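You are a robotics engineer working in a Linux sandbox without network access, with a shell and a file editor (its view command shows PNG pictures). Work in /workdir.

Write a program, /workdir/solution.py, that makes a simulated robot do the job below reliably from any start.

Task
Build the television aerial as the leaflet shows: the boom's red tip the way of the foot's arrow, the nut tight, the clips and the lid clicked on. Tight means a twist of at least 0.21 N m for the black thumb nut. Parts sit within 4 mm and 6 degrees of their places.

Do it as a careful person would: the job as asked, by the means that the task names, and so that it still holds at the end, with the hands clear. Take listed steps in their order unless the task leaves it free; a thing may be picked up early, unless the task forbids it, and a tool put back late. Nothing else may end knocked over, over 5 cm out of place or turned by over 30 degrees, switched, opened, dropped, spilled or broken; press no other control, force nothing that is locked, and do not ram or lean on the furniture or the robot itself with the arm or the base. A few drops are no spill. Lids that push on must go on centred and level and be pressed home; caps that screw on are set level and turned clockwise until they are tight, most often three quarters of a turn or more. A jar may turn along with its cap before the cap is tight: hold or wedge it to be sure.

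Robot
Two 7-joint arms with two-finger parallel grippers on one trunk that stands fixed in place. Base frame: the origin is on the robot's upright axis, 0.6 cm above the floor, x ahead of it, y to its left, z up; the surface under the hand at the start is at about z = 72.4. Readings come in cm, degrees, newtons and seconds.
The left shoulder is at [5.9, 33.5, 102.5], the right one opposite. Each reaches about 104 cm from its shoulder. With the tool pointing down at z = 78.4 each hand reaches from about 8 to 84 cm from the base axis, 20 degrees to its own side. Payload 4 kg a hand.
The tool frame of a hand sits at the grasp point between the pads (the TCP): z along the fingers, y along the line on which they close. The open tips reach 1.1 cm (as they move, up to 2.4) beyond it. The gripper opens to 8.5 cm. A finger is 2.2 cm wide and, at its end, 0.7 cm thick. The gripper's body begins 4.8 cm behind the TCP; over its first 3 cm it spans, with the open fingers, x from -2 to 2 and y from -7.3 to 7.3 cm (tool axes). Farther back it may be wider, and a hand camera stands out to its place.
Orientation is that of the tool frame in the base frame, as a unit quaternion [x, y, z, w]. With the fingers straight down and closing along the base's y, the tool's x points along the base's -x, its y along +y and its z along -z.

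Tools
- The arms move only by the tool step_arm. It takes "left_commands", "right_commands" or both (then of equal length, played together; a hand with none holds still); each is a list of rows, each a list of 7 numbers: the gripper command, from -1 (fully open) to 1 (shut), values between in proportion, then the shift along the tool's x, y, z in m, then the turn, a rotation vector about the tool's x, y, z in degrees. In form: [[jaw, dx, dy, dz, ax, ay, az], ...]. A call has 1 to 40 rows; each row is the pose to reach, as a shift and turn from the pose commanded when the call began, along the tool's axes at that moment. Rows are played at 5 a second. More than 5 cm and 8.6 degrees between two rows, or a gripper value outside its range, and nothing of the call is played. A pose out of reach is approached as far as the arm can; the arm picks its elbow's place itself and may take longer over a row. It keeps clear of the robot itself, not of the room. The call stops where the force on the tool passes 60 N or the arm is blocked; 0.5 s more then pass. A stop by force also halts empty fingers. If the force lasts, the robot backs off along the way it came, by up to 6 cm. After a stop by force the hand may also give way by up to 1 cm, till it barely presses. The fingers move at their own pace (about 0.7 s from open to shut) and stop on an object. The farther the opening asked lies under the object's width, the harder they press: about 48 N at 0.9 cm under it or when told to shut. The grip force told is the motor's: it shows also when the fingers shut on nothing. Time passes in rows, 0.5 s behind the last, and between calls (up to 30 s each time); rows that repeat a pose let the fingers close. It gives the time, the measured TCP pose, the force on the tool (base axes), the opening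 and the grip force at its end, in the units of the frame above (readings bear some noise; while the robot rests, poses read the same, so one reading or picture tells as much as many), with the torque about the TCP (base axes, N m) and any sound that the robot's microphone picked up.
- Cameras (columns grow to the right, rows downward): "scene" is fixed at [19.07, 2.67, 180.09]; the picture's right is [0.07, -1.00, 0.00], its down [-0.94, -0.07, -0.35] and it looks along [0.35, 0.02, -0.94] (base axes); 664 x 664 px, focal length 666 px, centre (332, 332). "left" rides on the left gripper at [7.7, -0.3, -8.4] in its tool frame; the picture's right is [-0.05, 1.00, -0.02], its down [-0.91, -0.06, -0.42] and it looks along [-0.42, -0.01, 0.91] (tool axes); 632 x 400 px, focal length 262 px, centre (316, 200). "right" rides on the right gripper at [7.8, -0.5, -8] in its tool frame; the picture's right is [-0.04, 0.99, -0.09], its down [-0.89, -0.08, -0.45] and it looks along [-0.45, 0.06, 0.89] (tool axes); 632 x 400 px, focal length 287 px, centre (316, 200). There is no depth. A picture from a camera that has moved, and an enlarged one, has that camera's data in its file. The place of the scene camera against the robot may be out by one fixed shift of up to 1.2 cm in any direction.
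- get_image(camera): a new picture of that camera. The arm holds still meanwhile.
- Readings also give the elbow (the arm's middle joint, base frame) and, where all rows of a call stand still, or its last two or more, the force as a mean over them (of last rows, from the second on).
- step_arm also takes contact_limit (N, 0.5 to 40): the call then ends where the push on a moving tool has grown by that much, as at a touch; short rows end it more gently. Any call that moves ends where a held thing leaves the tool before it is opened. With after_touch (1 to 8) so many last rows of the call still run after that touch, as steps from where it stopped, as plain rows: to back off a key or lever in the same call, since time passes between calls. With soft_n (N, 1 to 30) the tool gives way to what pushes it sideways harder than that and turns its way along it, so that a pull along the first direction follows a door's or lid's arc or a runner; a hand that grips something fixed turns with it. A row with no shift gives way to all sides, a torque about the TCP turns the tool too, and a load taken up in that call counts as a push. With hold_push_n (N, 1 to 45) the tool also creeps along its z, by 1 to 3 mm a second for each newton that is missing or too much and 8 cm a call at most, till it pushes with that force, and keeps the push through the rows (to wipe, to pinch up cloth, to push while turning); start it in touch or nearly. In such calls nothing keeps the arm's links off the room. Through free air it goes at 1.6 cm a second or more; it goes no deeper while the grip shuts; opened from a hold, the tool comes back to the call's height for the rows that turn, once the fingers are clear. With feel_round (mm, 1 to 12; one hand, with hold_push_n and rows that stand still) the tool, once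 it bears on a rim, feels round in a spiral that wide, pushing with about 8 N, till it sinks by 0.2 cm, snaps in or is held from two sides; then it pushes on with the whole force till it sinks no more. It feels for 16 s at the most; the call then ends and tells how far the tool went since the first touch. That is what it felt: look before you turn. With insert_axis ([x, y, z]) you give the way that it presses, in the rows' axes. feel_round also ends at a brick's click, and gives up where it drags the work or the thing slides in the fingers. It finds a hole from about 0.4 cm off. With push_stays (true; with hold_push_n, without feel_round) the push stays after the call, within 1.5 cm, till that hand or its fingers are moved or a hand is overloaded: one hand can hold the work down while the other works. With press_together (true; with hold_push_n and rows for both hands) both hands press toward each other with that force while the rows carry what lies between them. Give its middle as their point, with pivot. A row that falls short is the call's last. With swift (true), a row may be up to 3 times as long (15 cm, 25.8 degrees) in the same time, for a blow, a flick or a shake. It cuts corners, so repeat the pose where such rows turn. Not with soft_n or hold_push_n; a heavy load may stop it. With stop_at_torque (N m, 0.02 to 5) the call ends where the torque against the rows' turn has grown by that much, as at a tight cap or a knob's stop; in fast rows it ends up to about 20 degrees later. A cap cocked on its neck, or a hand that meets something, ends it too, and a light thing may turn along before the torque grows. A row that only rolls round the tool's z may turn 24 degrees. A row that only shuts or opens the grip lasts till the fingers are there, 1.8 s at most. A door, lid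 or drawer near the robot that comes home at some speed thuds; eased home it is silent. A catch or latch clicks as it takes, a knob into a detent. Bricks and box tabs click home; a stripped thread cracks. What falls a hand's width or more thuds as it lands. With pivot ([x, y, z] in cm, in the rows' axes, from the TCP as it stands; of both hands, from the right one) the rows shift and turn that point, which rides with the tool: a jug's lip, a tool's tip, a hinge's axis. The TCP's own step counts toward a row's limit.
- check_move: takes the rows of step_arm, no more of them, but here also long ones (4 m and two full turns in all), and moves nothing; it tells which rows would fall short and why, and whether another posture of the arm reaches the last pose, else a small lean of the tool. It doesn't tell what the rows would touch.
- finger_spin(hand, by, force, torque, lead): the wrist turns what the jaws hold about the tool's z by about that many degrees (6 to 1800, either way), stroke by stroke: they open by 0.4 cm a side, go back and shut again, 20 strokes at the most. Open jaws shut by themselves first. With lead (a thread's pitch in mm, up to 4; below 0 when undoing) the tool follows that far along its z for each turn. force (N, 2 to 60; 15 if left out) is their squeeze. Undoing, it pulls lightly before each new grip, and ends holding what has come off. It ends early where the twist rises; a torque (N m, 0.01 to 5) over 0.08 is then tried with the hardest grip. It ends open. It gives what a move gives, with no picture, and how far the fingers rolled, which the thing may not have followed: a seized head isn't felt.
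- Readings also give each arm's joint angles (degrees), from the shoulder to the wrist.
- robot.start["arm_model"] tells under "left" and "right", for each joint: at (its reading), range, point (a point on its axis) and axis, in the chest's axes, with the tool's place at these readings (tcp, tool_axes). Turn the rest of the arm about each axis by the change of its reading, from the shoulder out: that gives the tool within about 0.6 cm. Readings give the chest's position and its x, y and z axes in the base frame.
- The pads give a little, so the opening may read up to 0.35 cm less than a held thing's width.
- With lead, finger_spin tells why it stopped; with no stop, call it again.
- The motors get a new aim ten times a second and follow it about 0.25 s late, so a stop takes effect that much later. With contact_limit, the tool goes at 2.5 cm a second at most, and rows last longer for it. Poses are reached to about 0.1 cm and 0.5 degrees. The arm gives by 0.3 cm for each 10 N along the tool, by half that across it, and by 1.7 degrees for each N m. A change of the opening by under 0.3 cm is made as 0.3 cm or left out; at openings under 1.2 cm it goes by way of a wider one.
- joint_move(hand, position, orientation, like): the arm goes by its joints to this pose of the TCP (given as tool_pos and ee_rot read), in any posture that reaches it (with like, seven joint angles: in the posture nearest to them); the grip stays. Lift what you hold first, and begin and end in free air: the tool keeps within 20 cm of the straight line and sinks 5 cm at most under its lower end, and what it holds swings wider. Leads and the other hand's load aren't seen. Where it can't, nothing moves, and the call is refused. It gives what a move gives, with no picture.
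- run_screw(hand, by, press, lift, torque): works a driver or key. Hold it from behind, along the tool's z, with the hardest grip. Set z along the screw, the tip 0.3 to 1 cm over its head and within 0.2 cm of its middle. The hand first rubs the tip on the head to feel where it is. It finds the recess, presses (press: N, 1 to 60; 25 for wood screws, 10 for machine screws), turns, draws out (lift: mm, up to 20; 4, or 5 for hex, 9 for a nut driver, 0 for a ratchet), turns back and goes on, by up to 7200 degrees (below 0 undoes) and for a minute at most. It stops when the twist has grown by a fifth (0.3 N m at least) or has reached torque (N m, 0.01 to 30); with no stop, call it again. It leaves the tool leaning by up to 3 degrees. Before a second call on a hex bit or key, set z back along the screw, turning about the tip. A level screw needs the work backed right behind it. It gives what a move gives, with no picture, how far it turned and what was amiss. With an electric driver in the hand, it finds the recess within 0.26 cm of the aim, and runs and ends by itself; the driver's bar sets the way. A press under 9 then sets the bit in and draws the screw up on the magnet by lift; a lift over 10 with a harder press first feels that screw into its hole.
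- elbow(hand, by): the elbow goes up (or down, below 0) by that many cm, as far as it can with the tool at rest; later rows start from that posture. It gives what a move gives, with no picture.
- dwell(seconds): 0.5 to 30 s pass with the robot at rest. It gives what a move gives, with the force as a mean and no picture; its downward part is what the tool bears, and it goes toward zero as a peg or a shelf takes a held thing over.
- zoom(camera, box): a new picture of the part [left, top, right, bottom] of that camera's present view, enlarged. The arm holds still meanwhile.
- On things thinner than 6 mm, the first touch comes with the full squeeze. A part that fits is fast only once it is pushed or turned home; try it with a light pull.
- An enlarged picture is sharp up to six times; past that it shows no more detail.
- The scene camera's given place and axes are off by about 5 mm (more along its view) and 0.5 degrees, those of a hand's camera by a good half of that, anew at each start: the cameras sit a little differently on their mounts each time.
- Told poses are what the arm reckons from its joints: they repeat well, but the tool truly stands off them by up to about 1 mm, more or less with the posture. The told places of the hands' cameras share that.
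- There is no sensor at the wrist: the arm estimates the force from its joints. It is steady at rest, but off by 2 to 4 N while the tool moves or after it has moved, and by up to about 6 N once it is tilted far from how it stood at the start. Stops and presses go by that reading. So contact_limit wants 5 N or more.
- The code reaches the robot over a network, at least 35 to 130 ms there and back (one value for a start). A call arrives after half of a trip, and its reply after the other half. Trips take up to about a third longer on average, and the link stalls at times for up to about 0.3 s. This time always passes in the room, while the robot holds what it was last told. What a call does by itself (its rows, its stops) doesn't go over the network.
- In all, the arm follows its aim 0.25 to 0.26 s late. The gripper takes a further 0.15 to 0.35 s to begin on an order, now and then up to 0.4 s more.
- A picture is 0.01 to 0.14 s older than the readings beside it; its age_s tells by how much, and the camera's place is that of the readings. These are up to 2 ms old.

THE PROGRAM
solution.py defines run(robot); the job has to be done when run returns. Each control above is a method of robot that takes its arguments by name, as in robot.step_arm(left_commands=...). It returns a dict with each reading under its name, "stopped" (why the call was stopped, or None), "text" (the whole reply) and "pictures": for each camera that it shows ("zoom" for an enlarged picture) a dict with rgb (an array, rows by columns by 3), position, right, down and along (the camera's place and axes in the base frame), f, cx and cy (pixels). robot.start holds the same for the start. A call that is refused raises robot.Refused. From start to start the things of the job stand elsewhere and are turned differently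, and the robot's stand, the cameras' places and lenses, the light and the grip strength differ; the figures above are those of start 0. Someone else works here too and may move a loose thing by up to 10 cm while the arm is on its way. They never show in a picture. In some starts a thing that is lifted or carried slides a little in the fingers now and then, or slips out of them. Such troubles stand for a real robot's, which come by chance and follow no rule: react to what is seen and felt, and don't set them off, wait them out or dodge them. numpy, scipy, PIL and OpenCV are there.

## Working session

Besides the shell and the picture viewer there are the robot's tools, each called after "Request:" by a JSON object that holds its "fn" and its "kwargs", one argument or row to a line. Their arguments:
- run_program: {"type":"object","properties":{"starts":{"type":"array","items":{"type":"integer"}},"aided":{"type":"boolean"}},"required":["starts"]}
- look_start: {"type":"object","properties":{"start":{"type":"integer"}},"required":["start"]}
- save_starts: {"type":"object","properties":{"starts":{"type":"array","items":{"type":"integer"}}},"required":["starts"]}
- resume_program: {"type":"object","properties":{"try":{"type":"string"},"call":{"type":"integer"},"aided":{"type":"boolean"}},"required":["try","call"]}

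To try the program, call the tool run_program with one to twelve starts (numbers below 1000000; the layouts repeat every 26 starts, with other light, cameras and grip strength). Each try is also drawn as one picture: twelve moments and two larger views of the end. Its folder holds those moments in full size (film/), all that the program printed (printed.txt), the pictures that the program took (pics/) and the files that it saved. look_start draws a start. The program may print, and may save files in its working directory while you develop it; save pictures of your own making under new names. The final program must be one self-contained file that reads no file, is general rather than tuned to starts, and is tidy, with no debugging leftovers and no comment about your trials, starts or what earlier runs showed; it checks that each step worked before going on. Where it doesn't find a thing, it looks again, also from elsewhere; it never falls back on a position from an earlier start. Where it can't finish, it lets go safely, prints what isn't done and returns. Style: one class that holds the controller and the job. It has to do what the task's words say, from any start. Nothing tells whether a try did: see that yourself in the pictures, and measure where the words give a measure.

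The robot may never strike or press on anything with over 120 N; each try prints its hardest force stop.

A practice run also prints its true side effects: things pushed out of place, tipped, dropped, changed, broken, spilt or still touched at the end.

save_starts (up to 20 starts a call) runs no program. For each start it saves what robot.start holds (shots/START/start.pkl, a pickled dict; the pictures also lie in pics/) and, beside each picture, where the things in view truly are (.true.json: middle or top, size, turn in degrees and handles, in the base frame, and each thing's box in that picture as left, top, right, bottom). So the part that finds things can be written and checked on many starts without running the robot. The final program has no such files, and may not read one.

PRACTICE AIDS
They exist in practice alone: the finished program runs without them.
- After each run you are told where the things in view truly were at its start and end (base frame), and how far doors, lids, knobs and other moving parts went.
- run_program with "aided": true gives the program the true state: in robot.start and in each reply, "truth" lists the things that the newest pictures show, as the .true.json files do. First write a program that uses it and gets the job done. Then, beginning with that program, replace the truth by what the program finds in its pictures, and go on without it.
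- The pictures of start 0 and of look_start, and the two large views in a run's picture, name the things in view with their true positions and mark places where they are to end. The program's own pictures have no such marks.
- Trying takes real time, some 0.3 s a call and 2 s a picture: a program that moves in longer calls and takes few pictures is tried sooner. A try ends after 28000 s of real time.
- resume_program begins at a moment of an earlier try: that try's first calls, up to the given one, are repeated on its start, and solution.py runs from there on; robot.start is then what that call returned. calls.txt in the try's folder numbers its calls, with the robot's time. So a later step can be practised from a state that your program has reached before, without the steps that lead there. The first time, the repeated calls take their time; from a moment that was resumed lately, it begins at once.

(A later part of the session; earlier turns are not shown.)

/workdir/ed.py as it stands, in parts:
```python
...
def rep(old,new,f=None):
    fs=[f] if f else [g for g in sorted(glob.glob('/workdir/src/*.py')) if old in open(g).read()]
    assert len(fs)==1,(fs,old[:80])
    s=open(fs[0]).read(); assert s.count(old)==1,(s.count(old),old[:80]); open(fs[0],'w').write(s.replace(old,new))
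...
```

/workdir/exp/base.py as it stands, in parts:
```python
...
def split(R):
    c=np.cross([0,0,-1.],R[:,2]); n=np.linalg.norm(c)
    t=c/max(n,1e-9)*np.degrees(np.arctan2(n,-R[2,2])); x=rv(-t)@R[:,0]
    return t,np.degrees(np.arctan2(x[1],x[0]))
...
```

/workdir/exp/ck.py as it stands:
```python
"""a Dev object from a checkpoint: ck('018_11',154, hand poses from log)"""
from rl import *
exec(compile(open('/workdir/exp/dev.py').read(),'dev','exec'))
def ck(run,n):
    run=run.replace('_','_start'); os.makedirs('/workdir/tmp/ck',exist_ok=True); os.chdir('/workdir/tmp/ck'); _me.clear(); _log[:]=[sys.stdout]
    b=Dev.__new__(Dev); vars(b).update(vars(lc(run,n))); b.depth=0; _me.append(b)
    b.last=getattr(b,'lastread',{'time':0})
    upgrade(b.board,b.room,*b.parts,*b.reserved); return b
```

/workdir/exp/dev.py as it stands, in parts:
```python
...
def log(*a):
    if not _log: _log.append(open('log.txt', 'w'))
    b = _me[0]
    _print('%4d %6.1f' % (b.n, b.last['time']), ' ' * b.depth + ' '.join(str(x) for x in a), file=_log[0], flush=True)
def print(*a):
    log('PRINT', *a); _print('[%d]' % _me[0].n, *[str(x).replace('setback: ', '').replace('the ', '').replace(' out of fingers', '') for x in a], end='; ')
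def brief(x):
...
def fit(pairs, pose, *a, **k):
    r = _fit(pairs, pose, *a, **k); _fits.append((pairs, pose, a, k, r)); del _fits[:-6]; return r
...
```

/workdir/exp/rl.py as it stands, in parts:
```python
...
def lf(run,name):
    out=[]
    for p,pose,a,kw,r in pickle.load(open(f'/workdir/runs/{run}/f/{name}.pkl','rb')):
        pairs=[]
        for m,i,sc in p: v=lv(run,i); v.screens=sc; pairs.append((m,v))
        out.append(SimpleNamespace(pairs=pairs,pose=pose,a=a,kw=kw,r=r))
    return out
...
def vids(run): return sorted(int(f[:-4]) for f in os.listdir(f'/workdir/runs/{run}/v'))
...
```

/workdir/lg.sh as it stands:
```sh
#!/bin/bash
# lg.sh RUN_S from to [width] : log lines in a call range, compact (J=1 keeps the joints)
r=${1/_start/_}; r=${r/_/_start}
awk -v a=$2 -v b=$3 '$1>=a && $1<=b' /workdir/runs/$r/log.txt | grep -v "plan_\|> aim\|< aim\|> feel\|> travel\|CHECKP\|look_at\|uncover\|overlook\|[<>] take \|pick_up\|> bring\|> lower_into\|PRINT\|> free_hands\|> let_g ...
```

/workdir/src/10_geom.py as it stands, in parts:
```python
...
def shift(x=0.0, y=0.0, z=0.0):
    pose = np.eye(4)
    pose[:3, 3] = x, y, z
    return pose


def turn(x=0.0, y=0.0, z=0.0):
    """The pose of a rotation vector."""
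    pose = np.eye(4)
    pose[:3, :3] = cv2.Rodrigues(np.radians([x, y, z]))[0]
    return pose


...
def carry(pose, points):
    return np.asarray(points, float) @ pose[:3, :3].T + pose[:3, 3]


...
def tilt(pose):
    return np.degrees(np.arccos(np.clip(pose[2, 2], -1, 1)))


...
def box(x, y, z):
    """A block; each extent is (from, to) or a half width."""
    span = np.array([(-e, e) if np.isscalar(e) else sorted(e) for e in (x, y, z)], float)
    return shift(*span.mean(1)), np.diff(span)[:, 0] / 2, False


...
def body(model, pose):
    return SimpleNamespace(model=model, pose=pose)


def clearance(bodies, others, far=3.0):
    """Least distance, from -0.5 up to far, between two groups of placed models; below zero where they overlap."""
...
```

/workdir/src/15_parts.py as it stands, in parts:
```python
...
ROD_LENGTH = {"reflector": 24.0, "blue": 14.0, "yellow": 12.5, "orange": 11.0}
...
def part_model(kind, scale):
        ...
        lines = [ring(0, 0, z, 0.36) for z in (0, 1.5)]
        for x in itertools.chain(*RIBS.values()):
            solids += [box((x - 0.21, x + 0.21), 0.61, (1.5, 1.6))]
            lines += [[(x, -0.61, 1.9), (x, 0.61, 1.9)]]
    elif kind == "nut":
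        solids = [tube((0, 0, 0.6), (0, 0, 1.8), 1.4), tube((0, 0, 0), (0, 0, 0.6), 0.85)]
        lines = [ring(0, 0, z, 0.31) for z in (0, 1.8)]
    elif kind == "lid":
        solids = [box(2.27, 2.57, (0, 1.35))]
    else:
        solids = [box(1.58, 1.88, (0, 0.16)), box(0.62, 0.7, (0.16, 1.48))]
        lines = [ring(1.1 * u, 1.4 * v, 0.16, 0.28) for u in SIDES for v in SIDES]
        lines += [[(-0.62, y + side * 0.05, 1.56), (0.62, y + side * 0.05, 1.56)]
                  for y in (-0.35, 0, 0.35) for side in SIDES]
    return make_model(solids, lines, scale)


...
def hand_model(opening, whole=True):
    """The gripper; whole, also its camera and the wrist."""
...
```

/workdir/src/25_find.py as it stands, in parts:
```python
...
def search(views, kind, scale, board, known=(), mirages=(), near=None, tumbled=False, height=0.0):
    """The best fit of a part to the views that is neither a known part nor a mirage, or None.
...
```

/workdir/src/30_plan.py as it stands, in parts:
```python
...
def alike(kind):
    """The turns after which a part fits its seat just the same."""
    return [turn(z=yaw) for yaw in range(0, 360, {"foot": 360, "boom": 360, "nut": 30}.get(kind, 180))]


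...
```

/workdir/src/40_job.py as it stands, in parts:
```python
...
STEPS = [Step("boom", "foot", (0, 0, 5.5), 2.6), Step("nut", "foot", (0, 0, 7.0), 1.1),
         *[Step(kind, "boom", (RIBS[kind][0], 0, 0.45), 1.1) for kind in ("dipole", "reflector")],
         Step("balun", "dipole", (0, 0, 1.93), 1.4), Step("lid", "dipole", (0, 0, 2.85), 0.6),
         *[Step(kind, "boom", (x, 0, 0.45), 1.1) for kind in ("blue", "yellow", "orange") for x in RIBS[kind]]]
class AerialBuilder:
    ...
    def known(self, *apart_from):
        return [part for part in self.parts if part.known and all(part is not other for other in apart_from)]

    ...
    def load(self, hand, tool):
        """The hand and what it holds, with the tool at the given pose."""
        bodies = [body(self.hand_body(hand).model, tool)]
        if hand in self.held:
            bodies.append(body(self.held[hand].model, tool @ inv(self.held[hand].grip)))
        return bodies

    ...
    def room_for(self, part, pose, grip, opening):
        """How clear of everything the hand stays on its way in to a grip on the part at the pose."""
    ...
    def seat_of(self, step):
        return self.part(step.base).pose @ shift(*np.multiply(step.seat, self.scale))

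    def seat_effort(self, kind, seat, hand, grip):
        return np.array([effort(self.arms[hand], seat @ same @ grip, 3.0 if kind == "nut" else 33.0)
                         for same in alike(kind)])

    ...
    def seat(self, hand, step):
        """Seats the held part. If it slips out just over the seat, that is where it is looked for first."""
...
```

```bash
cd /workdir && ./lg.sh 021_60 151 163 170; grep -i "board" runs/021_start60/*.txt | grep -v "^runs/021_start60/log" | head; ls runs/021_start60; cat > exp/q.py <<'E'
from rl import *
for i in vids('021_start60'):
    if 40<i<300:
        v=pickle.load(open(f'/workdir/runs/021_start60/v/{i}.pkl','rb'))
        print(i,[(t['name'],t['centre'],t['yaw']) for t in v['truth'] if 'tray' in t['name'] or 'mat' in t['name'] or ('board' in t['name'] and 'balun' not in t['name'])])
E
cd exp; python3 q.py | awk '!s[substr($0,4)]++' | head
```

```text
151 refit footP(64.23 26.22 74.14 y22.0 t0.1) True sc 0.89 n587 mv [-0.07 -0.12 0.05] 0.2 ERR [ 0.04 -0.07 0.01] yaw 22.0/22.0 tilt 0.1/0 z [74.1,82.0]
151 refit lidP(67.31 39.37 74.07 y7.0 t0.3) True sc 0.79 n65 mv [ 0.02 -0.06 0.05] 0.9 ERR [ 0.01 -0.03 0.03] yaw 7.0/7.0 tilt 0.3/0 z [74.1,75.4]
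151 > close_on left footP(64.23 26.22 74.14 y22.0 t0.1) 18 3.87
152 . l 2 T(65.28 26.77 85.58 y22 l-9,-4) F [0.9,-0.4,-0.2] w 3.93 g 0.1 
153 . l 17 {6.0} T(64.21 26.18 79.15 y22 l-10,-4) F [1.0,-0.3,1.6] w 3.93 g 0.1 
154 . l 2 T(64.23 26.23 79.18 y22 l-9,-4) F [1.6,-0.2,3.0] w 2.36 g 86.7 
155 . l 1 T(64.23 26.23 79.19 y22 l-9,-4) F [4.9,-0.7,-15.4] w 2.36 g 87.4 
156 . l 21 T(46.44 10.56 79.05 y24 l-10,-4) F [2.7,-1.3,-28.5] w 2.36 g 86.2 
157 . l 20 T(38.67 3.05 79.14 y95 l1,-10) F [4.2,-1.6,-29.3] w 2.36 g 86.5 
158 . l 10 {8.0} T(38.64 2.87 78.27 y95 l1,-10) F [0.2,2.9,-1.7] w 2.36 g 87.0 STOP row 10: touch 
159 . l 2 T(38.64 2.83 78.28 y95 l1,-10) F [0.4,-0.3,-0.2] w 3.6 g 0.0 
160 . l 6 T(38.47 4.05 84.70 y95 l1,-10) F [0.4,-0.2,-1.1] w 3.6 g 0.1 
160 > inspect left footP(38.46 3.00 73.35 y95.2 t0.0)
161 . l 2 T(38.45 4.06 84.70 y95 l1,-10) F [0.4,-1.1,-0.7] w 8.48 g 0.1 
163 refit footP(38.57 3.15 73.37 y95.1 t0.1) True sc 0.87 n586 mv [0.11 0.15 0.02] 0.2 ERR [-0.03 0.06 0.04] yaw 95.1/95.0 tilt 0.1/0 z [73.3,81.3]
163 refit boomP(29.30 4.97 73.32 y95.6 t0.1) True sc 0.81 n184 mv [ 0.03 -0.03 0.01] 0.1 ERR [-0.02 -0.04 0.04] yaw 95.6/96.0 tilt 0.1/0 z [73.3,75.2]
163 > install boom@0
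163 > fetch boom P(38.57 3.16 78.76 y95.1 t0.1)
c
calls.txt
f
film
film.png
log.txt
pics
printed.txt
solution.py
v
46 []
52 [('green work board', [64.5, 14.3, 73.7], -85.0)]
101 [('green work board', [64.5, 14.3, 73.7], -85.0)]
162 [('green work board', [63.5, 13.4, 73.7], -84.0)]
280 []
```

```bash
cd /workdir && for r in runs/020_* runs/021_*; do n=$(grep "close_on .* footP" $r/log.txt | head -1 | awk '{print $1}'); echo -n "$(basename $r) "; ./lg.sh $(basename $r) $((n+3)) $((n+8)) 170 | grep " \. [lr]" | sed -E 's/^[0-9]+ \. [lr] ([0-9]+) (\{.*\} )?T\([0-9.-]+ [0-9.-]+ ([0-9.]+) .*F \[([^]]*)\].*/\1:\3(\4)/' | tr '\n' ' '; echo; done
```

```text
020_start0 2:78.38(0.4,-0.4,0.1) 1:78.80(1.2,0.5,-11.1) 21:78.92(1.9,0.6,-9.8) 21:78.35(1.4,-0.9,-10.0) 10:77.60(1.7,-0.4,-8.5) 2:77.60(1.4,-1.7,0.0) 
020_start10 2:79.23(-0.5,-0.6,-0.3) 1:79.25(1.1,-1.5,-12.0) 16:80.25(-0.4,-3.1,-17.9) 16:79.52(-1.8,-1.1,-17.7) 15:79.40(0.4,-1.7,-18.6) 10:78.54(-1.2,-1.6,-15.1) 
020_start11 2:78.96(2.1,0.9,0.0) 1:78.93(-0.9,-0.4,-12.1) 15:79.85(-0.7,0.6,-15.1) 14:79.06(-1.2,0.8,-15.3) 14:78.72(0.6,-0.8,-17.2) 9:78.18(-1.6,0.3,-17.1) 
020_start12 2:78.49(-0.8,1.2,0.9) 1:78.50(5.8,3.9,-11.7) 20:78.48(1.3,-2.4,-22.1) 19:78.44(-0.8,1.1,-28.4) 9:77.72(-1.3,2.1,-8.2) 2:77.74(-1.4,0.9,0.5) 
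020_start2 2:78.70(1.1,-1.3,1.2) 1:78.72(3.2,-2.0,-9.1) 17:78.74(0.6,0.4,-16.9) 16:78.51(-0.1,-0.2,-23.7) 9:77.97(-3.0,1.2,-0.1) 2:77.89(0.2,-3.1,1.0) 
020_start3 2:78.70(-0.1,0.3,1.4) 1:79.47(0.5,0.0,-6.3) 19:78.97(0.8,1.1,-6.7) 18:78.65(0.8,0.4,-5.5) 10:77.92(0.0,0.1,-4.7) 2:77.93(-0.3,-0.1,1.3) 
020_start4 2:80.00(-0.1,-1.5,1.3) 1:80.00(5.6,-3.3,-11.0) 21:79.81(-2.1,-1.3,-23.3) 21:79.83(-0.1,-0.9,-30.1) 9:79.27(-0.9,2.2,-0.5) 2:79.31(0.6,-0.3,1.4) 
020_start7 2:79.75(0.5,0.6,1.1) 1:79.74(4.4,-1.4,-14.0) 17:79.77(-0.3,1.5,-19.0) 17:79.82(-0.5,0.7,-20.2) 10:78.97(-3.3,2.6,6.6) 2:78.97(-1.8,0.9,0.5) 
020_start8 2:79.10(-1.6,-2.3,0.4) 1:79.15(0.3,1.0,-17.7) 21:80.12(-0.4,-0.4,-18.3) 20:79.32(0.2,0.2,-16.5) 10:78.35(-1.3,0.7,-17.1) 2:78.20(0.0,-0.1,0.8) 
021_start53 2:79.39(2.7,-0.6,-0.5) 1:80.36(0.2,-1.6,-9.8) 18:79.55(0.0,-1.7,-10.8) 17:79.45(-0.8,-2.8,-10.6) 17:79.53(-0.4,-2.0,-10.5) 10:78.59(-1.4,-2.5,-8.7) 
021_start55 2:78.66(-2.6,-0.8,3.6) 1:79.67(-0.5,-0.4,-9.9) 19:79.14(3.0,2.5,2.1) 18:78.28(-2.1,-1.0,-1.4) 9:78.23(-5.3,3.2,1.5) 2:78.22(1.0,0.6,1.4) 
021_start57 2:78.29(-2.6,-1.6,-2.4) 1:78.30(-3.0,-0.9,-14.2) 16:78.43(0.5,-0.1,-17.2) 16:78.29(1.8,-0.5,-17.2) 10:77.40(0.2,-0.5,6.3) 2:77.40(0.8,-1.3,-1.4) 
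021_start58 2:79.67(-6.0,2.1,4.1) 1:79.69(0.4,1.0,-13.3) 15:80.30(-0.1,0.0,-16.5) 15:79.69(-0.8,0.2,-17.8) 10:78.92(-0.4,1.1,-13.1) 2:78.76(-0.6,0.2,1.5) 
021_start59 2:79.80(1.8,-0.2,2.7) 1:79.82(7.1,-4.0,-11.2) 17:79.84(0.0,2.4,-18.2) 17:79.73(-2.1,-0.5,-26.5) 10:79.02(-4.9,-1.0,7.7) 2:79.04(0.0,-1.5,0.2) 
021_start60 2:79.18(1.6,-0.2,3.0) 1:79.19(4.9,-0.7,-15.4) 21:79.05(2.7,-1.3,-28.5) 20:79.14(4.2,-1.6,-29.3) 10:78.27(0.2,2.9,-1.7) 2:78.28(0.4,-0.3,-0.2) 
021_start61 2:78.93(-1.6,-0.8,2.9) 1:78.94(-1.9,-0.1,-7.1) 16:78.83(0.1,-5.0,-18.6) 16:79.14(1.7,-2.0,-26.1) 10:78.31(-0.8,-1.7,-26.6) 2:78.37(1.1,-1.9,1.5) 
021_start62 2:79.40(3.3,-2.4,2.9) 1:79.39(4.0,-4.9,-7.4) 16:79.36(3.4,0.1,-19.3) 16:79.38(-1.2,-1.1,-20.3) 15:79.37(0.6,-0.3,-22.4) 10:78.61(-1.1,0.2,-1.6) 
```

```bash
cd /workdir && ./lg.sh 021_62 466 480 200 | grep -v joint; cat > exp/q.py <<'E'
from ck import *
for run,n in (('021_62',477),('021_61',500)):
    b=ck(run,n); h=list(b.held)[0]; p=b.held[h]; step=STEPS[b.stage-4]; seat=b.seat_of(step); print(step,h,p.width,brief(p.grip))
    print(b.seat_effort(p.kind,seat,h,p.grip))
    for same in alike(p.kind):
        pose=seat@same@shift(z=.1)
        print(b.room_for(p,pose,p.grip,p.width+.4),[(o.kind,round(c,2)) for o in b.known(p) for c in [clearance([body(hand_model(round(p.width+.4,1)),pose@p.grip@shift(z=-k)) for k in (0,1.5,4)],[o],1)] if c<1])
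E
cd exp; python3 q.py
```

```text
466 . r 11 T(58.65 -2.37 87.29 y-0 l-0,45) F [-0.1,-0.4,-0.6] w 0.76 g 77.4 
468 . l 2 T(39.99 42.00 103.00 y-0 l0,-0) F [0.1,-1.2,0.4] w 8.51 g 0.0 
471 refit_held blueP(53.93 -2.64 81.23 y90.2 t44.4) sc 0.84 n182 mv [-0.19 0. -0.08] 1.0 sc 0.83 n180 mv [-0.21 -0.02 -0.1 ] 0.9 ERR [-0.06 0.04 -0.07] yaw 90.2/-90.0 tilt 44.4/45 z [80.7,84.1]
471 > close_on left blueP(53.93 -2.64 81.23 y90.2 t44.4) 41 3.24
472 . l 2 T(54.17 5.40 89.26 y-0 l-0,-45) F [-0.5,-0.2,0.2] w 3.2 g 0.1 
473 . l 17 {6.0} T(53.90 0.59 84.59 y1 l-0,-45) F [-1.5,-2.0,1.0] w 3.2 g 0.1 
474 . l 2 T(53.91 0.62 84.58 y0 l-1,-44) F [-1.8,-0.4,-0.4] w 1.68 g 76.5 
475 . r 2 T(58.68 -2.29 84.41 y0 l-0,45) F [-2.6,0.9,-0.3] w 2.6 g 0.1 
476 . r 6 T(58.65 -6.88 89.04 y0 l-0,45) F [-2.8,0.4,-1.4] w 2.6 g 0.1 
477 < hand_over left
477 < fetch left cpu 1.3
477 > seat left blue@-3.4
477 RAISE the blue cant be seated as it is held
477 > recover
477 > withdraw
478 . l 5 T(53.93 0.63 87.61 y1 l-0,-45) F [-1.2,-1.4,-1.6] w 1.63 g 77.2 
478 > set_down left
478 > free_place left
478 < free_place P(58.96 3.61 74.22 y90.6 t0.0)
480 . l 10 {6.0} T(58.97 3.69 78.87 y1 l-0,-0) F [1.0,-1.7,2.1] w 1.63 g 77.0 
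 477  966.4 PRINT Step(kind='blue', base='boom', seat=(-3.4, 0, 0.45), entry=1.1) left 1.6353 T(-0.00 0.05 4.67 y-90 l0,-0)
[477] Step(kind='blue', base='boom', seat=(-3.4, 0, 0.45), entry=1.1) left 1.6353 T(-0.00 0.05 4.67 y-90 l0,-0);  477  966.4 PRINT [0.64 1.35]
[477] [0.64 1.35];  477  966.4 PRINT 0.01198696234971841 [('nut', np.float64(0.01))]
[477] 0.01198696234971841 [('nut', np.float64(0.01))];  477  966.4 PRINT 0.011486368928580903 [('nut', np.float64(0.01))]
[477] 0.011486368928580903 [('nut', np.float64(0.01))];  500  981.1 PRINT Step(kind='blue', base='boom', seat=(-3.4, 0, 0.45), entry=1.1) left 1.70482 T(-0.00 0.02 4.81 y-90 l0,-0)
[500] Step(kind='blue', base='boom', seat=(-3.4, 0, 0.45), entry=1.1) left 1.70482 T(-0.00 0.02 4.81 y-90 l0,-0);  500  981.1 PRINT [0.5  1.58]
[500] [0.5  1.58];  500  981.1 PRINT 0.03671966986386166 [('nut', np.float64(0.04))]
[500] 0.03671966986386166 [('nut', np.float64(0.04))];  500  981.1 PRINT 0.0367196698638621 [('nut', np.float64(0.04))]
[500] 0.0367196698638621 [('nut', np.float64(0.04))]; 
```

```bash
cd /workdir && ./lg.sh 021_59 335 372 170 | grep -v "joint\| \. [lr] " | sed -E 's/\{near.*\}//'; echo; ./lg.sh 021_59 520 536 170 | grep -v "joint\| \. [lr] "| sed -E 's/\{near.*\}//'; echo; ./lg.sh 021_59 780 797 200 | grep -v "joint"
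```

```text
335 refit reflectorP(63.67 43.52 74.34 y90.3 t1.3) False sc 0.22 n168 mv [-0.01 0.74 0.07] 3.6 ERR [ 0.18 -4.95 0.69] yaw 90.3/95.0 tilt 1.3/180 z [73.6,76.8]
335 RAISE the reflector isnt where it was
335 > recover
335 > withdraw
336 > hunt reflectorP(63.67 43.52 74.34 y90.3 t1.3)
336 > views_over [63.67 43.52 74.34]
354 < views_over [view view view]
354 find reflector [342,348,354]  reflectorT(63.58 48.42 76.80 y-85 l-0,-1) ERR [ 0.07 -0.1 0.04] yaw 94.8/95.
354 > install reflector@-18.5
354 > fetch reflector P(38.09 -16.50 79.90 y95.0 t0.2)
355 > inspect left reflectorT(63.58 48.42 76.80 y-85 l-0,-1)
357 refit reflectorT(63.56 48.43 76.82 y-85 l-1,-1) True sc 0.79 n251 mv [-0.01 0.01 0.02] 0.8 ERR [ 0.04 -0.09 0.07] yaw 94.7/95.0 tilt 178.8/180 z [73.6,76.8]
357 RAISE no way to grip the reflector
357 > recover
357 > withdraw
358 > install reflector@-18.5
358 > fetch reflector P(38.09 -16.50 79.90 y95.0 t0.2)
358 > move_aside reflectorT(63.56 48.43 76.82 y-85 l-1,-1)
360 > inspect left reflectorT(63.56 48.43 76.82 y-85 l-1,-1)
362 refit reflectorT(63.58 48.41 76.86 y-85 l0,1) True sc 0.86 n319 mv [ 0.01 -0.02 0.04] 1.9 ERR [ 0.08 -0.06 0.1 ] yaw 94.5/95.0 tilt 179.1/180 z [73.6,76.8]
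362 > close_on left reflectorT(63.58 48.41 76.86 y-85 l0,1) 133 3.96
366 > set_down left
366 > free_place left
366 < free_place T(58.99 40.19 77.70 y-85 l-0,-0)
372 > inspect left reflectorT(58.96 40.18 77.63 y-85 l0,-0)

521 < views_over [view view view]
521 find blue [509,515,521]  blueP(46.59 1.07 72.37 y165.9 t4.2) ERR [-0.71 0.22 -1.08] yaw 165.9/169.0 tilt 4
521 > install blue@-7.6
521 > fetch blue P(37.17 -5.19 79.93 y95.3 t0.2)
522 > inspect right blueP(46.59 1.07 72.37 y165.9 t4.2)
524 refit blueP(46.43 1.14 72.43 y165.6 t6.8) True sc 0.61 n180 mv [-0.16 0.07 0.05] 2.6 ERR [-0.81 0.26 -1.03] yaw 165.6/169.0 tilt 6.8/109 z [73.5,76.4]
524 RAISE no way to grip the blue
524 > recover
524 > withdraw
525 > install blue@-7.6
525 > fetch blue P(37.17 -5.19 79.93 y95.3 t0.2)
526 > inspect right blueP(70.87 -29.34 74.40 y104.9 t1.2)
528 refit blueP(70.94 -29.36 74.47 y104.8 t1.2) True sc 0.76 n220 mv [ 0.08 -0.02 0.06] 0.1 ERR [ 0.07 -0.04 0.02] yaw 104.8/105.0 tilt 1.2/0 z [74.4,77.6]
528 refit yellowP(62.61 -37.54 75.17 y179.0 t89.0) True sc 0.72 n133 mv [ 0.02 -0.04 0. ] 0.7 ERR [ 0.06 -0.02 -0.01] yaw 179.0/-85.0 tilt 89.0/89 z [73.2,77.2]
528 refit orangeP(73.62 -24.20 74.49 y95.4 t1.0) True sc 0.66 n116 mv [-0. -0.02 0.07] 0.5 ERR [0.03 0.03 0.04] yaw 95.4/96.0 tilt 1.0/0 z [74.4,77.6]
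528 > close_on right blueP(70.94 -29.36 74.47 y104.8 t1.2) 39 3.15
532 < fetch right cpu 8.9
532 > seat right blue@-7.6
534 DROP blueP(65.34 -19.65 86.54 y102.9 t0.6)
536 RAISE the blue slipped out of the fingers
536 > recover
536 > withdraw

780 refit_aerial sc 0.81 n1050 mv [ 0.03 -0.02 0.04] 0.0 [ERR [ 0.07 -0.04 0.06] yaw 95.5/95.0 tilt 0.3/0 z [79.4,81.4]]
780 refit boomP(36.49 2.74 79.48 y95.5 t0.3) True sc 0.88 n177 mv [ 0. -0.01 -0. ] 0.0 ERR [ 0.07 -0.04 0.06] yaw 95.5/95.0 tilt 0.3/0 z [79.4,81.4]
780 refit yellowP(35.61 11.82 79.99 y95.6 t0.6) True sc 0.85 n228 mv [-0.01 -0.06 0.07] 0.4 ERR [ 0.12 -0.16 0.05] yaw 95.6/-84.0 tilt 0.6/0 z [79.9,83.1]
780 > install orange@13.2
780 > fetch orange P(35.18 16.45 79.91 y95.5 t0.3)
782 > inspect right orangeP(49.85 -36.13 75.19 y-0.3 t90.9)
783 . r 2 T(52.38 -40.63 83.35 y-90 l-1,-1) F [2.6,0.0,2.4] w 8.52 g 0.0 
785 refit orangeP(49.40 -36.46 75.14 y2.7 t89.0) True sc 0.59 n268 mv [-0.45 -0.34 -0.05] 5.6 ERR [ 0.05 -0.19 0.27] yaw 2.7/-175.0 tilt 89.0/72 z [73.6,76.3]
785 > close_on right orangeP(49.40 -36.46 75.14 y2.7 t89.0) 10457 2.29
786 . r 2 T(52.38 -40.63 83.36 y-90 l-1,-1) F [2.6,0.0,2.4] w 2.24 g 0.8 
787 . r 18 {6.0} T(52.03 -40.98 76.43 y-87 l1,4) F [1.2,0.5,1.9] w 2.24 g 0.0 
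788 . r 2 T(52.02 -40.98 76.43 y-87 l1,3) F [1.0,0.2,2.3] w 0.81 g 95.2 
789 . r 11 {10.0} T(52.03 -41.04 80.48 y-87 l1,4) F [0.8,0.3,0.8] w 0.81 g 95.0 
789 > hand_over right P(35.18 16.45 79.91 y95.5 t0.3)
796 refit_held orangeP(53.66 -1.62 81.83 y90.0 t45.1) sc 0.54 n219 mv [-0.17 -0.16 0.27] 2.1 sc 0.54 n185 mv [-0.24 -0.33 0.33] 4.2 ERR [ 0.16 -0.12 0.12] yaw 90.0/-93.0 tilt 45.1/28 z [80.9,84.8]
796 RAISE the orange has shifted in the fingers
796 > recover
796 > withdraw
797 . l 5 T(53.69 9.59 92.96 y0 l0,-45) F [-0.9,-1.9,-0.9] w 8.52 g 0.0 
```

```bash
cd /workdir/exp && export OMP_NUM_THREADS=1 && cat > q.py <<'E'
from rl import *
for run,n in (('59','785_orange'),('59','524_blue'),('60','281_dipole'),('60','375_reflector'),('60','482_balun'),('60','530_lid'),('60','636_blue'),('60','756_yellow'),('59','335_reflector'),('57','547_yellow'),('58','543_yellow'),('61','195_nut')):
    f=lf('021_start'+run,n)[-1]; m=f.pairs[0][0]; kind=n.split('_')[1]
    T=[t for t in f.pairs[0][1].truth if kind in t['name'] and not (kind=='dipole' and 'lid' in t['name'])]
    def e(r):
        c=carry(r.pose,m.middle); t=min(T,key=lambda t:np.linalg.norm(t['centre']-c)); return '%.2f e%.2f t%.0f/%d |'%(r.score,np.linalg.norm(c-t['centre']),tilt(r.pose),t['tilt'])
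    t=time.time(); out=[e(f.r)]
    r=fit(f.pairs,f.pose,0.7,(10,10,6),m.middle); out.append(e(r))
    r=fit(f.pairs,f.r.pose,0.7,(10,10,6),m.middle); out.append(e(r))
    r=fit(f.pairs,r.pose,0.7,(10,10,6),m.middle); out.append(e(r))
    r=fit(f.pairs,f.pose,(0.8,0.8,0.2),(1,1,4),m.middle); out.append(e(r))
    print(run,n,*out,'%.1f'%(time.time()-t))
E
python3 q.py
```

```text
59 785_orange 0.59 e0.34 t89/72 | 0.79 e0.07 t71/72 | 0.79 e0.07 t71/72 | 0.79 e0.07 t71/72 | 0.52 e0.36 t91/72 | 0.1
59 524_blue 0.61 e1.33 t7/109 | 0.71 e1.19 t3/109 | 0.63 e0.97 t14/109 | 0.64 e0.88 t16/109 | 0.64 e1.33 t4/109 | 0.1
60 281_dipole 0.52 e1.29 t4/0 | 0.73 e0.08 t2/0 | 0.73 e0.08 t2/0 | 0.73 e0.07 t2/0 | 0.73 e0.08 t1/0 | 0.3
60 375_reflector 0.52 e1.18 t4/0 | 0.55 e1.13 t8/0 | 0.60 e1.04 t7/0 | 0.67 e0.19 t8/0 | 0.55 e1.13 t2/0 | 0.1
60 482_balun 0.59 e1.00 t2/0 | 0.58 e1.27 t6/0 | 0.93 e0.13 t0/0 | 0.93 e0.12 t0/0 | 0.55 e0.65 t2/0 | 0.2
60 530_lid 0.56 e0.96 t1/0 | 0.90 e0.04 t1/0 | 0.90 e0.03 t1/0 | 0.90 e0.04 t1/0 | 0.90 e0.04 t0/0 | 0.1
60 636_blue 0.50 e0.65 t85/87 | 0.54 e0.49 t98/87 | 0.69 e0.05 t86/87 | 0.69 e0.05 t86/87 | 0.69 e0.06 t86/87 | 0.1
60 756_yellow 0.47 e0.76 t85/87 | 0.74 e0.09 t88/87 | 0.74 e0.10 t89/87 | 0.74 e0.09 t89/87 | 0.73 e0.08 t86/87 | 0.1
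59 335_reflector 0.22 e4.22 t4/180 | 0.30 e3.86 t3/180 | 0.32 e3.82 t4/180 | 0.38 e3.33 t5/180 | 0.29 e3.90 t1/180 | 0.1
57 547_yellow 0.31 e5.17 t1/0 | 0.31 e5.56 t2/0 | 0.32 e5.20 t2/0 | 0.32 e5.21 t4/0 | 0.30 e4.95 t0/0 | 0.1
58 543_yellow 0.33 e0.71 t1/10 | 0.47 e0.20 t16/10 | 0.48 e1.14 t10/10 | 0.45 e1.74 t13/10 | 0.40 e0.34 t2/10 | 0.1
61 195_nut 0.37 e15.08 t3/180 | 0.45 e15.27 t17/180 | 0.45 e15.28 t21/180 | 0.46 e15.31 t23/180 | 0.40 e14.94 t0/180 | 0.1
```

```bash
cd /workdir && cat ed.py | head -40 && python3 - <<'E'
from ed import *
rep('''        solids = [box(2.27, 2.57, (0, 1.35))]
''','''        solids = [box(2.27, 2.57, (0, 1.35))]
        lines = [[(2.06 * u, 2.36 * v, 0) for u, v in ((1, 1), (1, -1), (-1, -1), (-1, 1), (1, 1))]]
''')
E
cd exp && export OMP_NUM_THREADS=1 && cat > insp.py <<'E'
"""all the fits that inspect made on its main part"""
from rl import *
import re
def cases(runs):
    for run in runs:
        L=open(f'/workdir/runs/{run}/log.txt').read().split('\n'); want=None
        for l in L:
            if '> inspect' in l: want=1
            elif want and ' refit ' in l:
                want=None; n=l.split()[0]; kind=re.search(r'refit ([a-z]+)[PT]',l).group(1)
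                if sum(x.split()[:1]==[n] and f' refit {kind}' in x for x in L)>1: continue
                yield run,n,kind
NAME={'foot':'aerial foot','boom':'aerial boom','balun':'green balun board','nut':'black thumb nut','reflector':'long reflector rod','dipole':'folded dipole loop','lid':'grey dipole lid','blue':'blue director rod','yellow':'yellow director rod','orange':'orange director rod'}
def load(run,n,kind):
    f=lf(run,f'{n}_{kind}')[-1]; old=f.pairs[0][0]; s=round(old.halves[0,0]/part_model(kind,1.0).halves[0,0],3); f.model=m=part_model(kind,s); f.scale=s
    f.pairs=[(m,v) for _,v in f.pairs]; f.T=[t for t in f.pairs[0][1].truth if t['name']==NAME[kind]]; return f
def err(f,r):
    c=carry(r.pose,f.model.middle); t=min(f.T,key=lambda t:np.linalg.norm(t['centre']-c)); return np.linalg.norm(c-t['centre']),tilt(r.pose),t['tilt']
E
cat > q.py <<'E'
from insp import *
runs=sorted(os.path.basename(r) for r in glob.glob('/workdir/runs/02[01]_*'))
for run,n,kind in cases(runs):
    if kind not in ('lid','nut'): continue
    f=load(run,n,kind); m=f.model
    if not f.T: continue
    out=[]
    for y in (0,180):
        r=fit(f.pairs,f.r.pose@shift(*m.middle)@turn(y=y)@shift(*-m.middle),0.7,(10,10,6),m.middle)
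        out.append('%.2f n%d ev %3.0f e%.2f t%3.0f/%3d |'%(r.score,r.count,(r.score-.5)*r.count,*err(f,r)))
    print(run[:3],run[9:],n,kind,*out)
E
python3 q.py
```

```text
"""tiny edit helper: rep(file, old, new)"""
import glob
def rep(old,new,f=None):
    fs=[f] if f else [g for g in sorted(glob.glob('/workdir/src/*.py')) if old in open(g).read()]
    assert len(fs)==1,(fs,old[:80])
    s=open(fs[0]).read(); assert s.count(old)==1,(s.count(old),old[:80]); open(fs[0],'w').write(s.replace(old,new))
def setdef(new,after=None):
    """replace the def (function or method) of the same name, or insert after the def named `after`"""
    import re
    new=new.strip('\n')+'\n'
    m=re.search(r'^( *)def (\w+)\(',new,re.M); ind,name=m.groups()
    pat=re.compile(r'^(?:'+ind+r'@.*\n)*'+ind+r'def '+(after or name)+r'\(.*\n(?:(?:'+ind+r' .*)?\n)*?(?=\n*(?:'+(' {0,%d}'%len(ind))+r'\S|\Z))',re.M)
    for g in sorted(glob.glob('/workdir/src/*.py')):
        s=open(g).read(); k=pat.search(s)
        if k:
            s=s[:k.end()]+('\n' if ind else '\n\n')+new+s[k.end():] if after else s[:k.start()]+new+s[k.end():]
            open(g,'w').write(s); return
    raise KeyError(after or name)
def deldef(name,ind='    '):
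    import re
    pat=re.compile(r'^(?:'+ind+r'@.*\n)*'+ind+r'def '+name+r'\(.*\n(?:(?:'+ind+r' .*)?\n)*',re.M)
    for g in sorted(glob.glob('/workdir/src/*.py')):
        s=open(g).read(); k=pat.search(s)
        if k: open(g,'w').write(s[:k.start()]+s[k.end():]); return
    raise KeyError(name)
020 0 170 nut 0.85 n132 ev  46 e0.02 t  0/  0 | 0.65 n170 ev  26 e0.77 t169/  0 |
020 0 284 lid 0.88 n144 ev  55 e0.10 t  1/  0 | 0.60 n236 ev  23 e0.11 t179/  0 |
020 10 169 nut 0.82 n132 ev  43 e0.08 t  0/  0 | 0.68 n162 ev  29 e0.74 t156/  0 |
020 10 291 lid 0.89 n144 ev  55 e0.14 t  0/  0 | 0.59 n216 ev  18 e0.30 t174/  0 |
020 11 116 lid 0.86 n122 ev  44 e0.10 t  2/  0 | 0.65 n214 ev  32 e0.19 t172/  0 |
020 11 224 nut 0.86 n132 ev  47 e0.05 t  0/  0 | 0.62 n182 ev  21 e0.64 t180/  0 |
020 11 355 lid 0.86 n122 ev  44 e0.13 t  2/  0 | 0.64 n212 ev  30 e0.24 t172/  0 |
020 12 153 nut 0.87 n144 ev  54 e0.02 t  0/  0 | 0.63 n170 ev  21 e0.80 t168/  0 |
020 12 292 lid 0.88 n144 ev  55 e0.15 t  1/  0 | 0.60 n236 ev  22 e0.16 t180/  0 |
020 2 164 nut 0.87 n132 ev  49 e0.13 t  0/  0 | 0.65 n184 ev  28 e0.62 t180/  0 |
020 2 309 lid 0.87 n120 ev  44 e0.39 t  7/  0 | 0.61 n214 ev  24 e0.91 t173/  0 |
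020 3 152 nut 0.87 n144 ev  53 e0.10 t  0/  0 | 0.64 n196 ev  28 e0.60 t180/  0 |
020 3 294 lid 0.88 n142 ev  54 e0.12 t  0/  0 | 0.62 n234 ev  29 e0.14 t179/  0 |
020 4 169 nut 0.85 n132 ev  46 e0.16 t  0/  0 | 0.60 n184 ev  19 e0.75 t180/  0 |
020 4 300 lid 0.88 n132 ev  51 e0.06 t  1/  0 | 0.58 n224 ev  19 e0.05 t179/  0 |
020 7 168 nut 0.86 n132 ev  48 e0.03 t  0/  0 | 0.68 n184 ev  34 e0.60 t180/  0 |
020 7 295 lid 0.90 n142 ev  57 e0.08 t  0/  0 | 0.63 n234 ev  30 e0.08 t180/  0 |
020 8 167 nut 0.87 n132 ev  49 e0.04 t  0/  0 | 0.62 n182 ev  23 e0.53 t180/  0 |
020 8 342 lid 0.90 n142 ev  57 e0.10 t  1/  0 | 0.63 n234 ev  30 e0.10 t179/  0 |
021 53 186 nut 0.86 n144 ev  52 e0.10 t  0/  0 | 0.64 n196 ev  27 e0.61 t180/  0 |
021 53 356 lid 0.87 n144 ev  54 e0.13 t  1/  0 | 0.59 n236 ev  22 e0.13 t179/  0 |
021 55 158 nut 0.86 n136 ev  49 e0.11 t  0/  0 | 0.64 n170 ev  24 e0.73 t169/  0 |
021 55 375 lid 0.89 n134 ev  53 e0.10 t  1/  0 | 0.60 n216 ev  22 e0.14 t174/  0 |
021 55 406 lid 0.62 n236 ev  28 e0.05 t180/  0 | 0.89 n144 ev  56 e0.04 t  0/  0 |
021 55 474 lid 0.82 n216 ev  70 e0.26 t179/180 | 0.82 n144 ev  45 e0.19 t  5/180 |
021 57 191 nut 0.86 n132 ev  48 e0.08 t  0/  0 | 0.66 n168 ev  28 e0.85 t169/  0 |
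021 57 343 lid 0.90 n144 ev  57 e0.18 t  0/  0 | 0.63 n236 ev  31 e0.18 t180/  0 |
021 58 182 nut 0.82 n132 ev  42 e0.04 t  5/  5 | 0.61 n184 ev  20 e0.60 t175/  5 |
021 58 213 nut 0.89 n184 ev  72 e17.62 t180/  3 | 0.80 n132 ev  40 e17.91 t  1/  3 |
021 58 393 lid 0.82 n124 ev  40 e0.56 t  7/  0 | 0.63 n212 ev  28 e0.31 t163/  0 |
021 59 219 nut 0.85 n132 ev  47 e0.08 t  0/  0 | 0.62 n184 ev  22 e0.53 t179/  0 |
021 59 453 lid 0.88 n132 ev  50 e0.10 t  1/  0 | 0.58 n224 ev  17 e0.10 t179/  0 |
021 60 186 nut 0.83 n126 ev  42 e0.07 t  0/  0 | 0.73 n162 ev  37 e1.02 t171/  0 |
021 60 190 nut 0.88 n158 ev  61 e0.11 t  1/  0 | 0.70 n175 ev  36 e0.47 t178/  0 |
021 60 218 nut 0.86 n132 ev  47 e0.05 t  0/  0 | 0.64 n184 ev  27 e0.54 t180/  0 |
021 60 252 nut 0.89 n144 ev  57 e0.04 t  0/  0 | 0.66 n196 ev  32 e0.55 t180/  0 |
021 60 530 lid 0.90 n132 ev  52 e0.03 t  1/  0 | 0.61 n224 ev  24 e0.67 t179/  0 |
021 60 552 lid 0.90 n142 ev  57 e0.03 t  1/  0 | 0.63 n234 ev  30 e0.04 t179/  0 |
021 61 182 nut 0.86 n132 ev  48 e0.07 t  1/  0 | 0.69 n160 ev  30 e1.27 t161/  0 |
021 61 195 nut 0.45 n114 ev  -6 e15.28 t 21/180 | 0.39 n196 ev -21 e15.35 t172/180 |
021 61 217 nut 0.90 n184 ev  73 e0.19 t180/180 | 0.82 n132 ev  42 e0.66 t  1/180 |
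021 61 417 lid 0.84 n124 ev  43 e0.15 t  1/  0 | 0.62 n214 ev  26 e0.93 t173/  0 |
021 62 202 nut 0.87 n132 ev  49 e0.22 t  0/  0 | 0.67 n170 ev  29 e0.73 t168/  0 |
021 62 387 lid 0.90 n140 ev  55 e0.18 t  1/  0 | 0.60 n214 ev  21 e0.31 t173/  0 |
```

```bash
cd /workdir/exp && export OMP_NUM_THREADS=1 && cat > q.py <<'E'
from insp import *
runs=sorted(os.path.basename(r) for r in glob.glob('/workdir/runs/02[01]_*')+glob.glob('/workdir/runs/018_*'))[int(sys.argv[1])::2]
R=[]
for run,n,kind in cases(runs):
    if kind=='foot': continue
    try: f=load(run,n,kind)
    except Exception as e: continue
    m=f.model
    if not f.T: continue
    piv=np.array([0,0,2.35*f.scale]) if kind in ROD_LENGTH else m.middle
    first=fit(f.pairs,f.pose,*f.a); rs=[first]
    for y in (0,90,180,270):
        rs.append(fit(f.pairs,first.pose@shift(*piv)@(turn(x=y) if kind=='boom' else turn(y=y))@shift(*-piv),0.7,(1,1,2) if kind=='boom' else (10,10,6),piv))
    R.append((run,n,kind,[(r.score,r.count,*err(f,r)) for r in rs]))
pickle.dump(R,open(f'/workdir/tmp/R{sys.argv[1]}.pkl','wb'))
E
python3 q.py 0 & python3 q.py 1; wait; cat > q2.py <<'E'
import pickle,numpy as np
R=pickle.load(open('/workdir/tmp/R0.pkl','rb'))+pickle.load(open('/workdir/tmp/R1.pkl','rb')); print(len(R))
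for run,n,kind,rs in R:
    ev=np.array([(s-.5)*c for s,c,*_ in rs]); k=1+ev[1:].argmax()
    if ev[k]>1.12*ev[0] and ev[k]>0 or rs[0][0]<.66 and rs[0][0]>.45 or (abs(rs[0][3]-rs[0][4])>6 and rs[0][2]<3): print(run[:3],run[9:],n,kind,*['%.2f n%d ev %3.0f e%.2f t%3.0f/%3d |'%(*rs[j][:2],ev[j],*rs[j][2:]) for j in (0,k)],k)
E
python3 q2.py
```

```text
373
018 11 135 boom 0.90 n189 ev  76 e0.04 t 90/ 90 | 0.87 n291 ev 107 e0.81 t 90/ 90 | 3
020 0 323 blue 0.67 n209 ev  36 e0.16 t 91/ 88 | 0.68 n220 ev  41 e0.33 t 93/ 88 | 1
020 11 295 reflector 0.74 n166 ev  39 e0.13 t  3/  0 | 0.75 n189 ev  48 e0.16 t  4/  0 | 1
020 11 464 blue 0.83 n243 ev  81 e0.07 t  0/  0 | 0.84 n267 ev  92 e0.02 t  1/  0 | 1
020 8 276 reflector 0.79 n224 ev  65 e0.23 t  1/  0 | 0.81 n252 ev  78 e0.17 t  1/  0 | 1
021 55 272 reflector 0.76 n181 ev  47 e0.10 t179/180 | 0.83 n204 ev  68 e0.90 t  5/180 | 3
021 55 406 lid 0.60 n216 ev  21 e0.09 t175/  0 | 0.89 n144 ev  56 e0.04 t  0/  0 | 3
021 58 543 yellow 0.33 n234 ev -40 e0.71 t  1/ 10 | 0.51 n254 ev   4 e1.29 t173/ 10 | 3
021 58 628 yellow 0.68 n184 ev  34 e0.04 t177/180 | 0.70 n204 ev  41 e0.88 t  4/180 | 3
021 60 281 dipole 0.52 n605 ev  11 e1.29 t  4/  0 | 0.73 n552 ev 125 e0.08 t  2/  0 | 1
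021 60 375 reflector 0.52 n218 ev   4 e1.18 t  4/  0 | 0.60 n224 ev  22 e1.01 t  8/  0 | 1
021 60 482 balun 0.59 n342 ev  31 e1.00 t  2/  0 | 0.93 n362 ev 154 e0.13 t  0/  0 | 1
021 60 490 balun 0.58 n334 ev  26 e1.05 t  4/  0 | 0.91 n340 ev 140 e0.14 t  0/  0 | 1
021 60 530 lid 0.56 n128 ev   8 e0.96 t  1/  0 | 0.90 n132 ev  52 e0.03 t  1/  0 | 1
021 60 636 blue 0.50 n232 ev  -0 e0.65 t 85/ 87 | 0.69 n248 ev  46 e0.05 t 86/ 87 | 1
021 60 756 yellow 0.47 n270 ev  -9 e0.76 t 85/ 87 | 0.74 n289 ev  70 e0.09 t 89/ 87 | 1
021 62 696 orange 0.75 n198 ev  49 e0.13 t178/180 | 0.78 n222 ev  62 e1.17 t  7/180 | 3
018 1 201 dipole 0.43 n575 ev -43 e5.66 t  3/  0 | 0.51 n516 ev   6 e6.51 t 85/  0 | 2
018 5 105 yellow 0.70 n218 ev  45 e0.18 t 90/ 90 | 0.72 n228 ev  50 e0.28 t 92/ 90 | 1
020 3 335 blue 0.79 n246 ev  72 e0.06 t  0/  0 | 0.80 n268 ev  81 e0.06 t  0/  0 | 1
021 59 378 reflector 0.79 n186 ev  53 e0.19 t177/180 | 0.81 n194 ev  61 e0.45 t167/180 | 1
021 59 524 blue 0.61 n180 ev  21 e1.33 t  7/109 | 0.76 n282 ev  74 e0.12 t111/109 | 2
021 59 606 blue 0.54 n218 ev  10 e1.41 t  9/109 | 0.59 n259 ev  22 e1.10 t 12/109 | 1
021 59 785 orange 0.59 n268 ev  25 e0.34 t 89/ 72 | 0.79 n278 ev  80 e0.06 t 71/ 72 | 1
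021 61 555 blue 0.65 n206 ev  31 e0.17 t 89/ 90 | 0.69 n222 ev  43 e0.06 t 87/ 90 | 1
021 61 639 yellow 0.74 n174 ev  41 e0.16 t  3/  0 | 0.77 n198 ev  53 e0.20 t  5/  0 | 1
```

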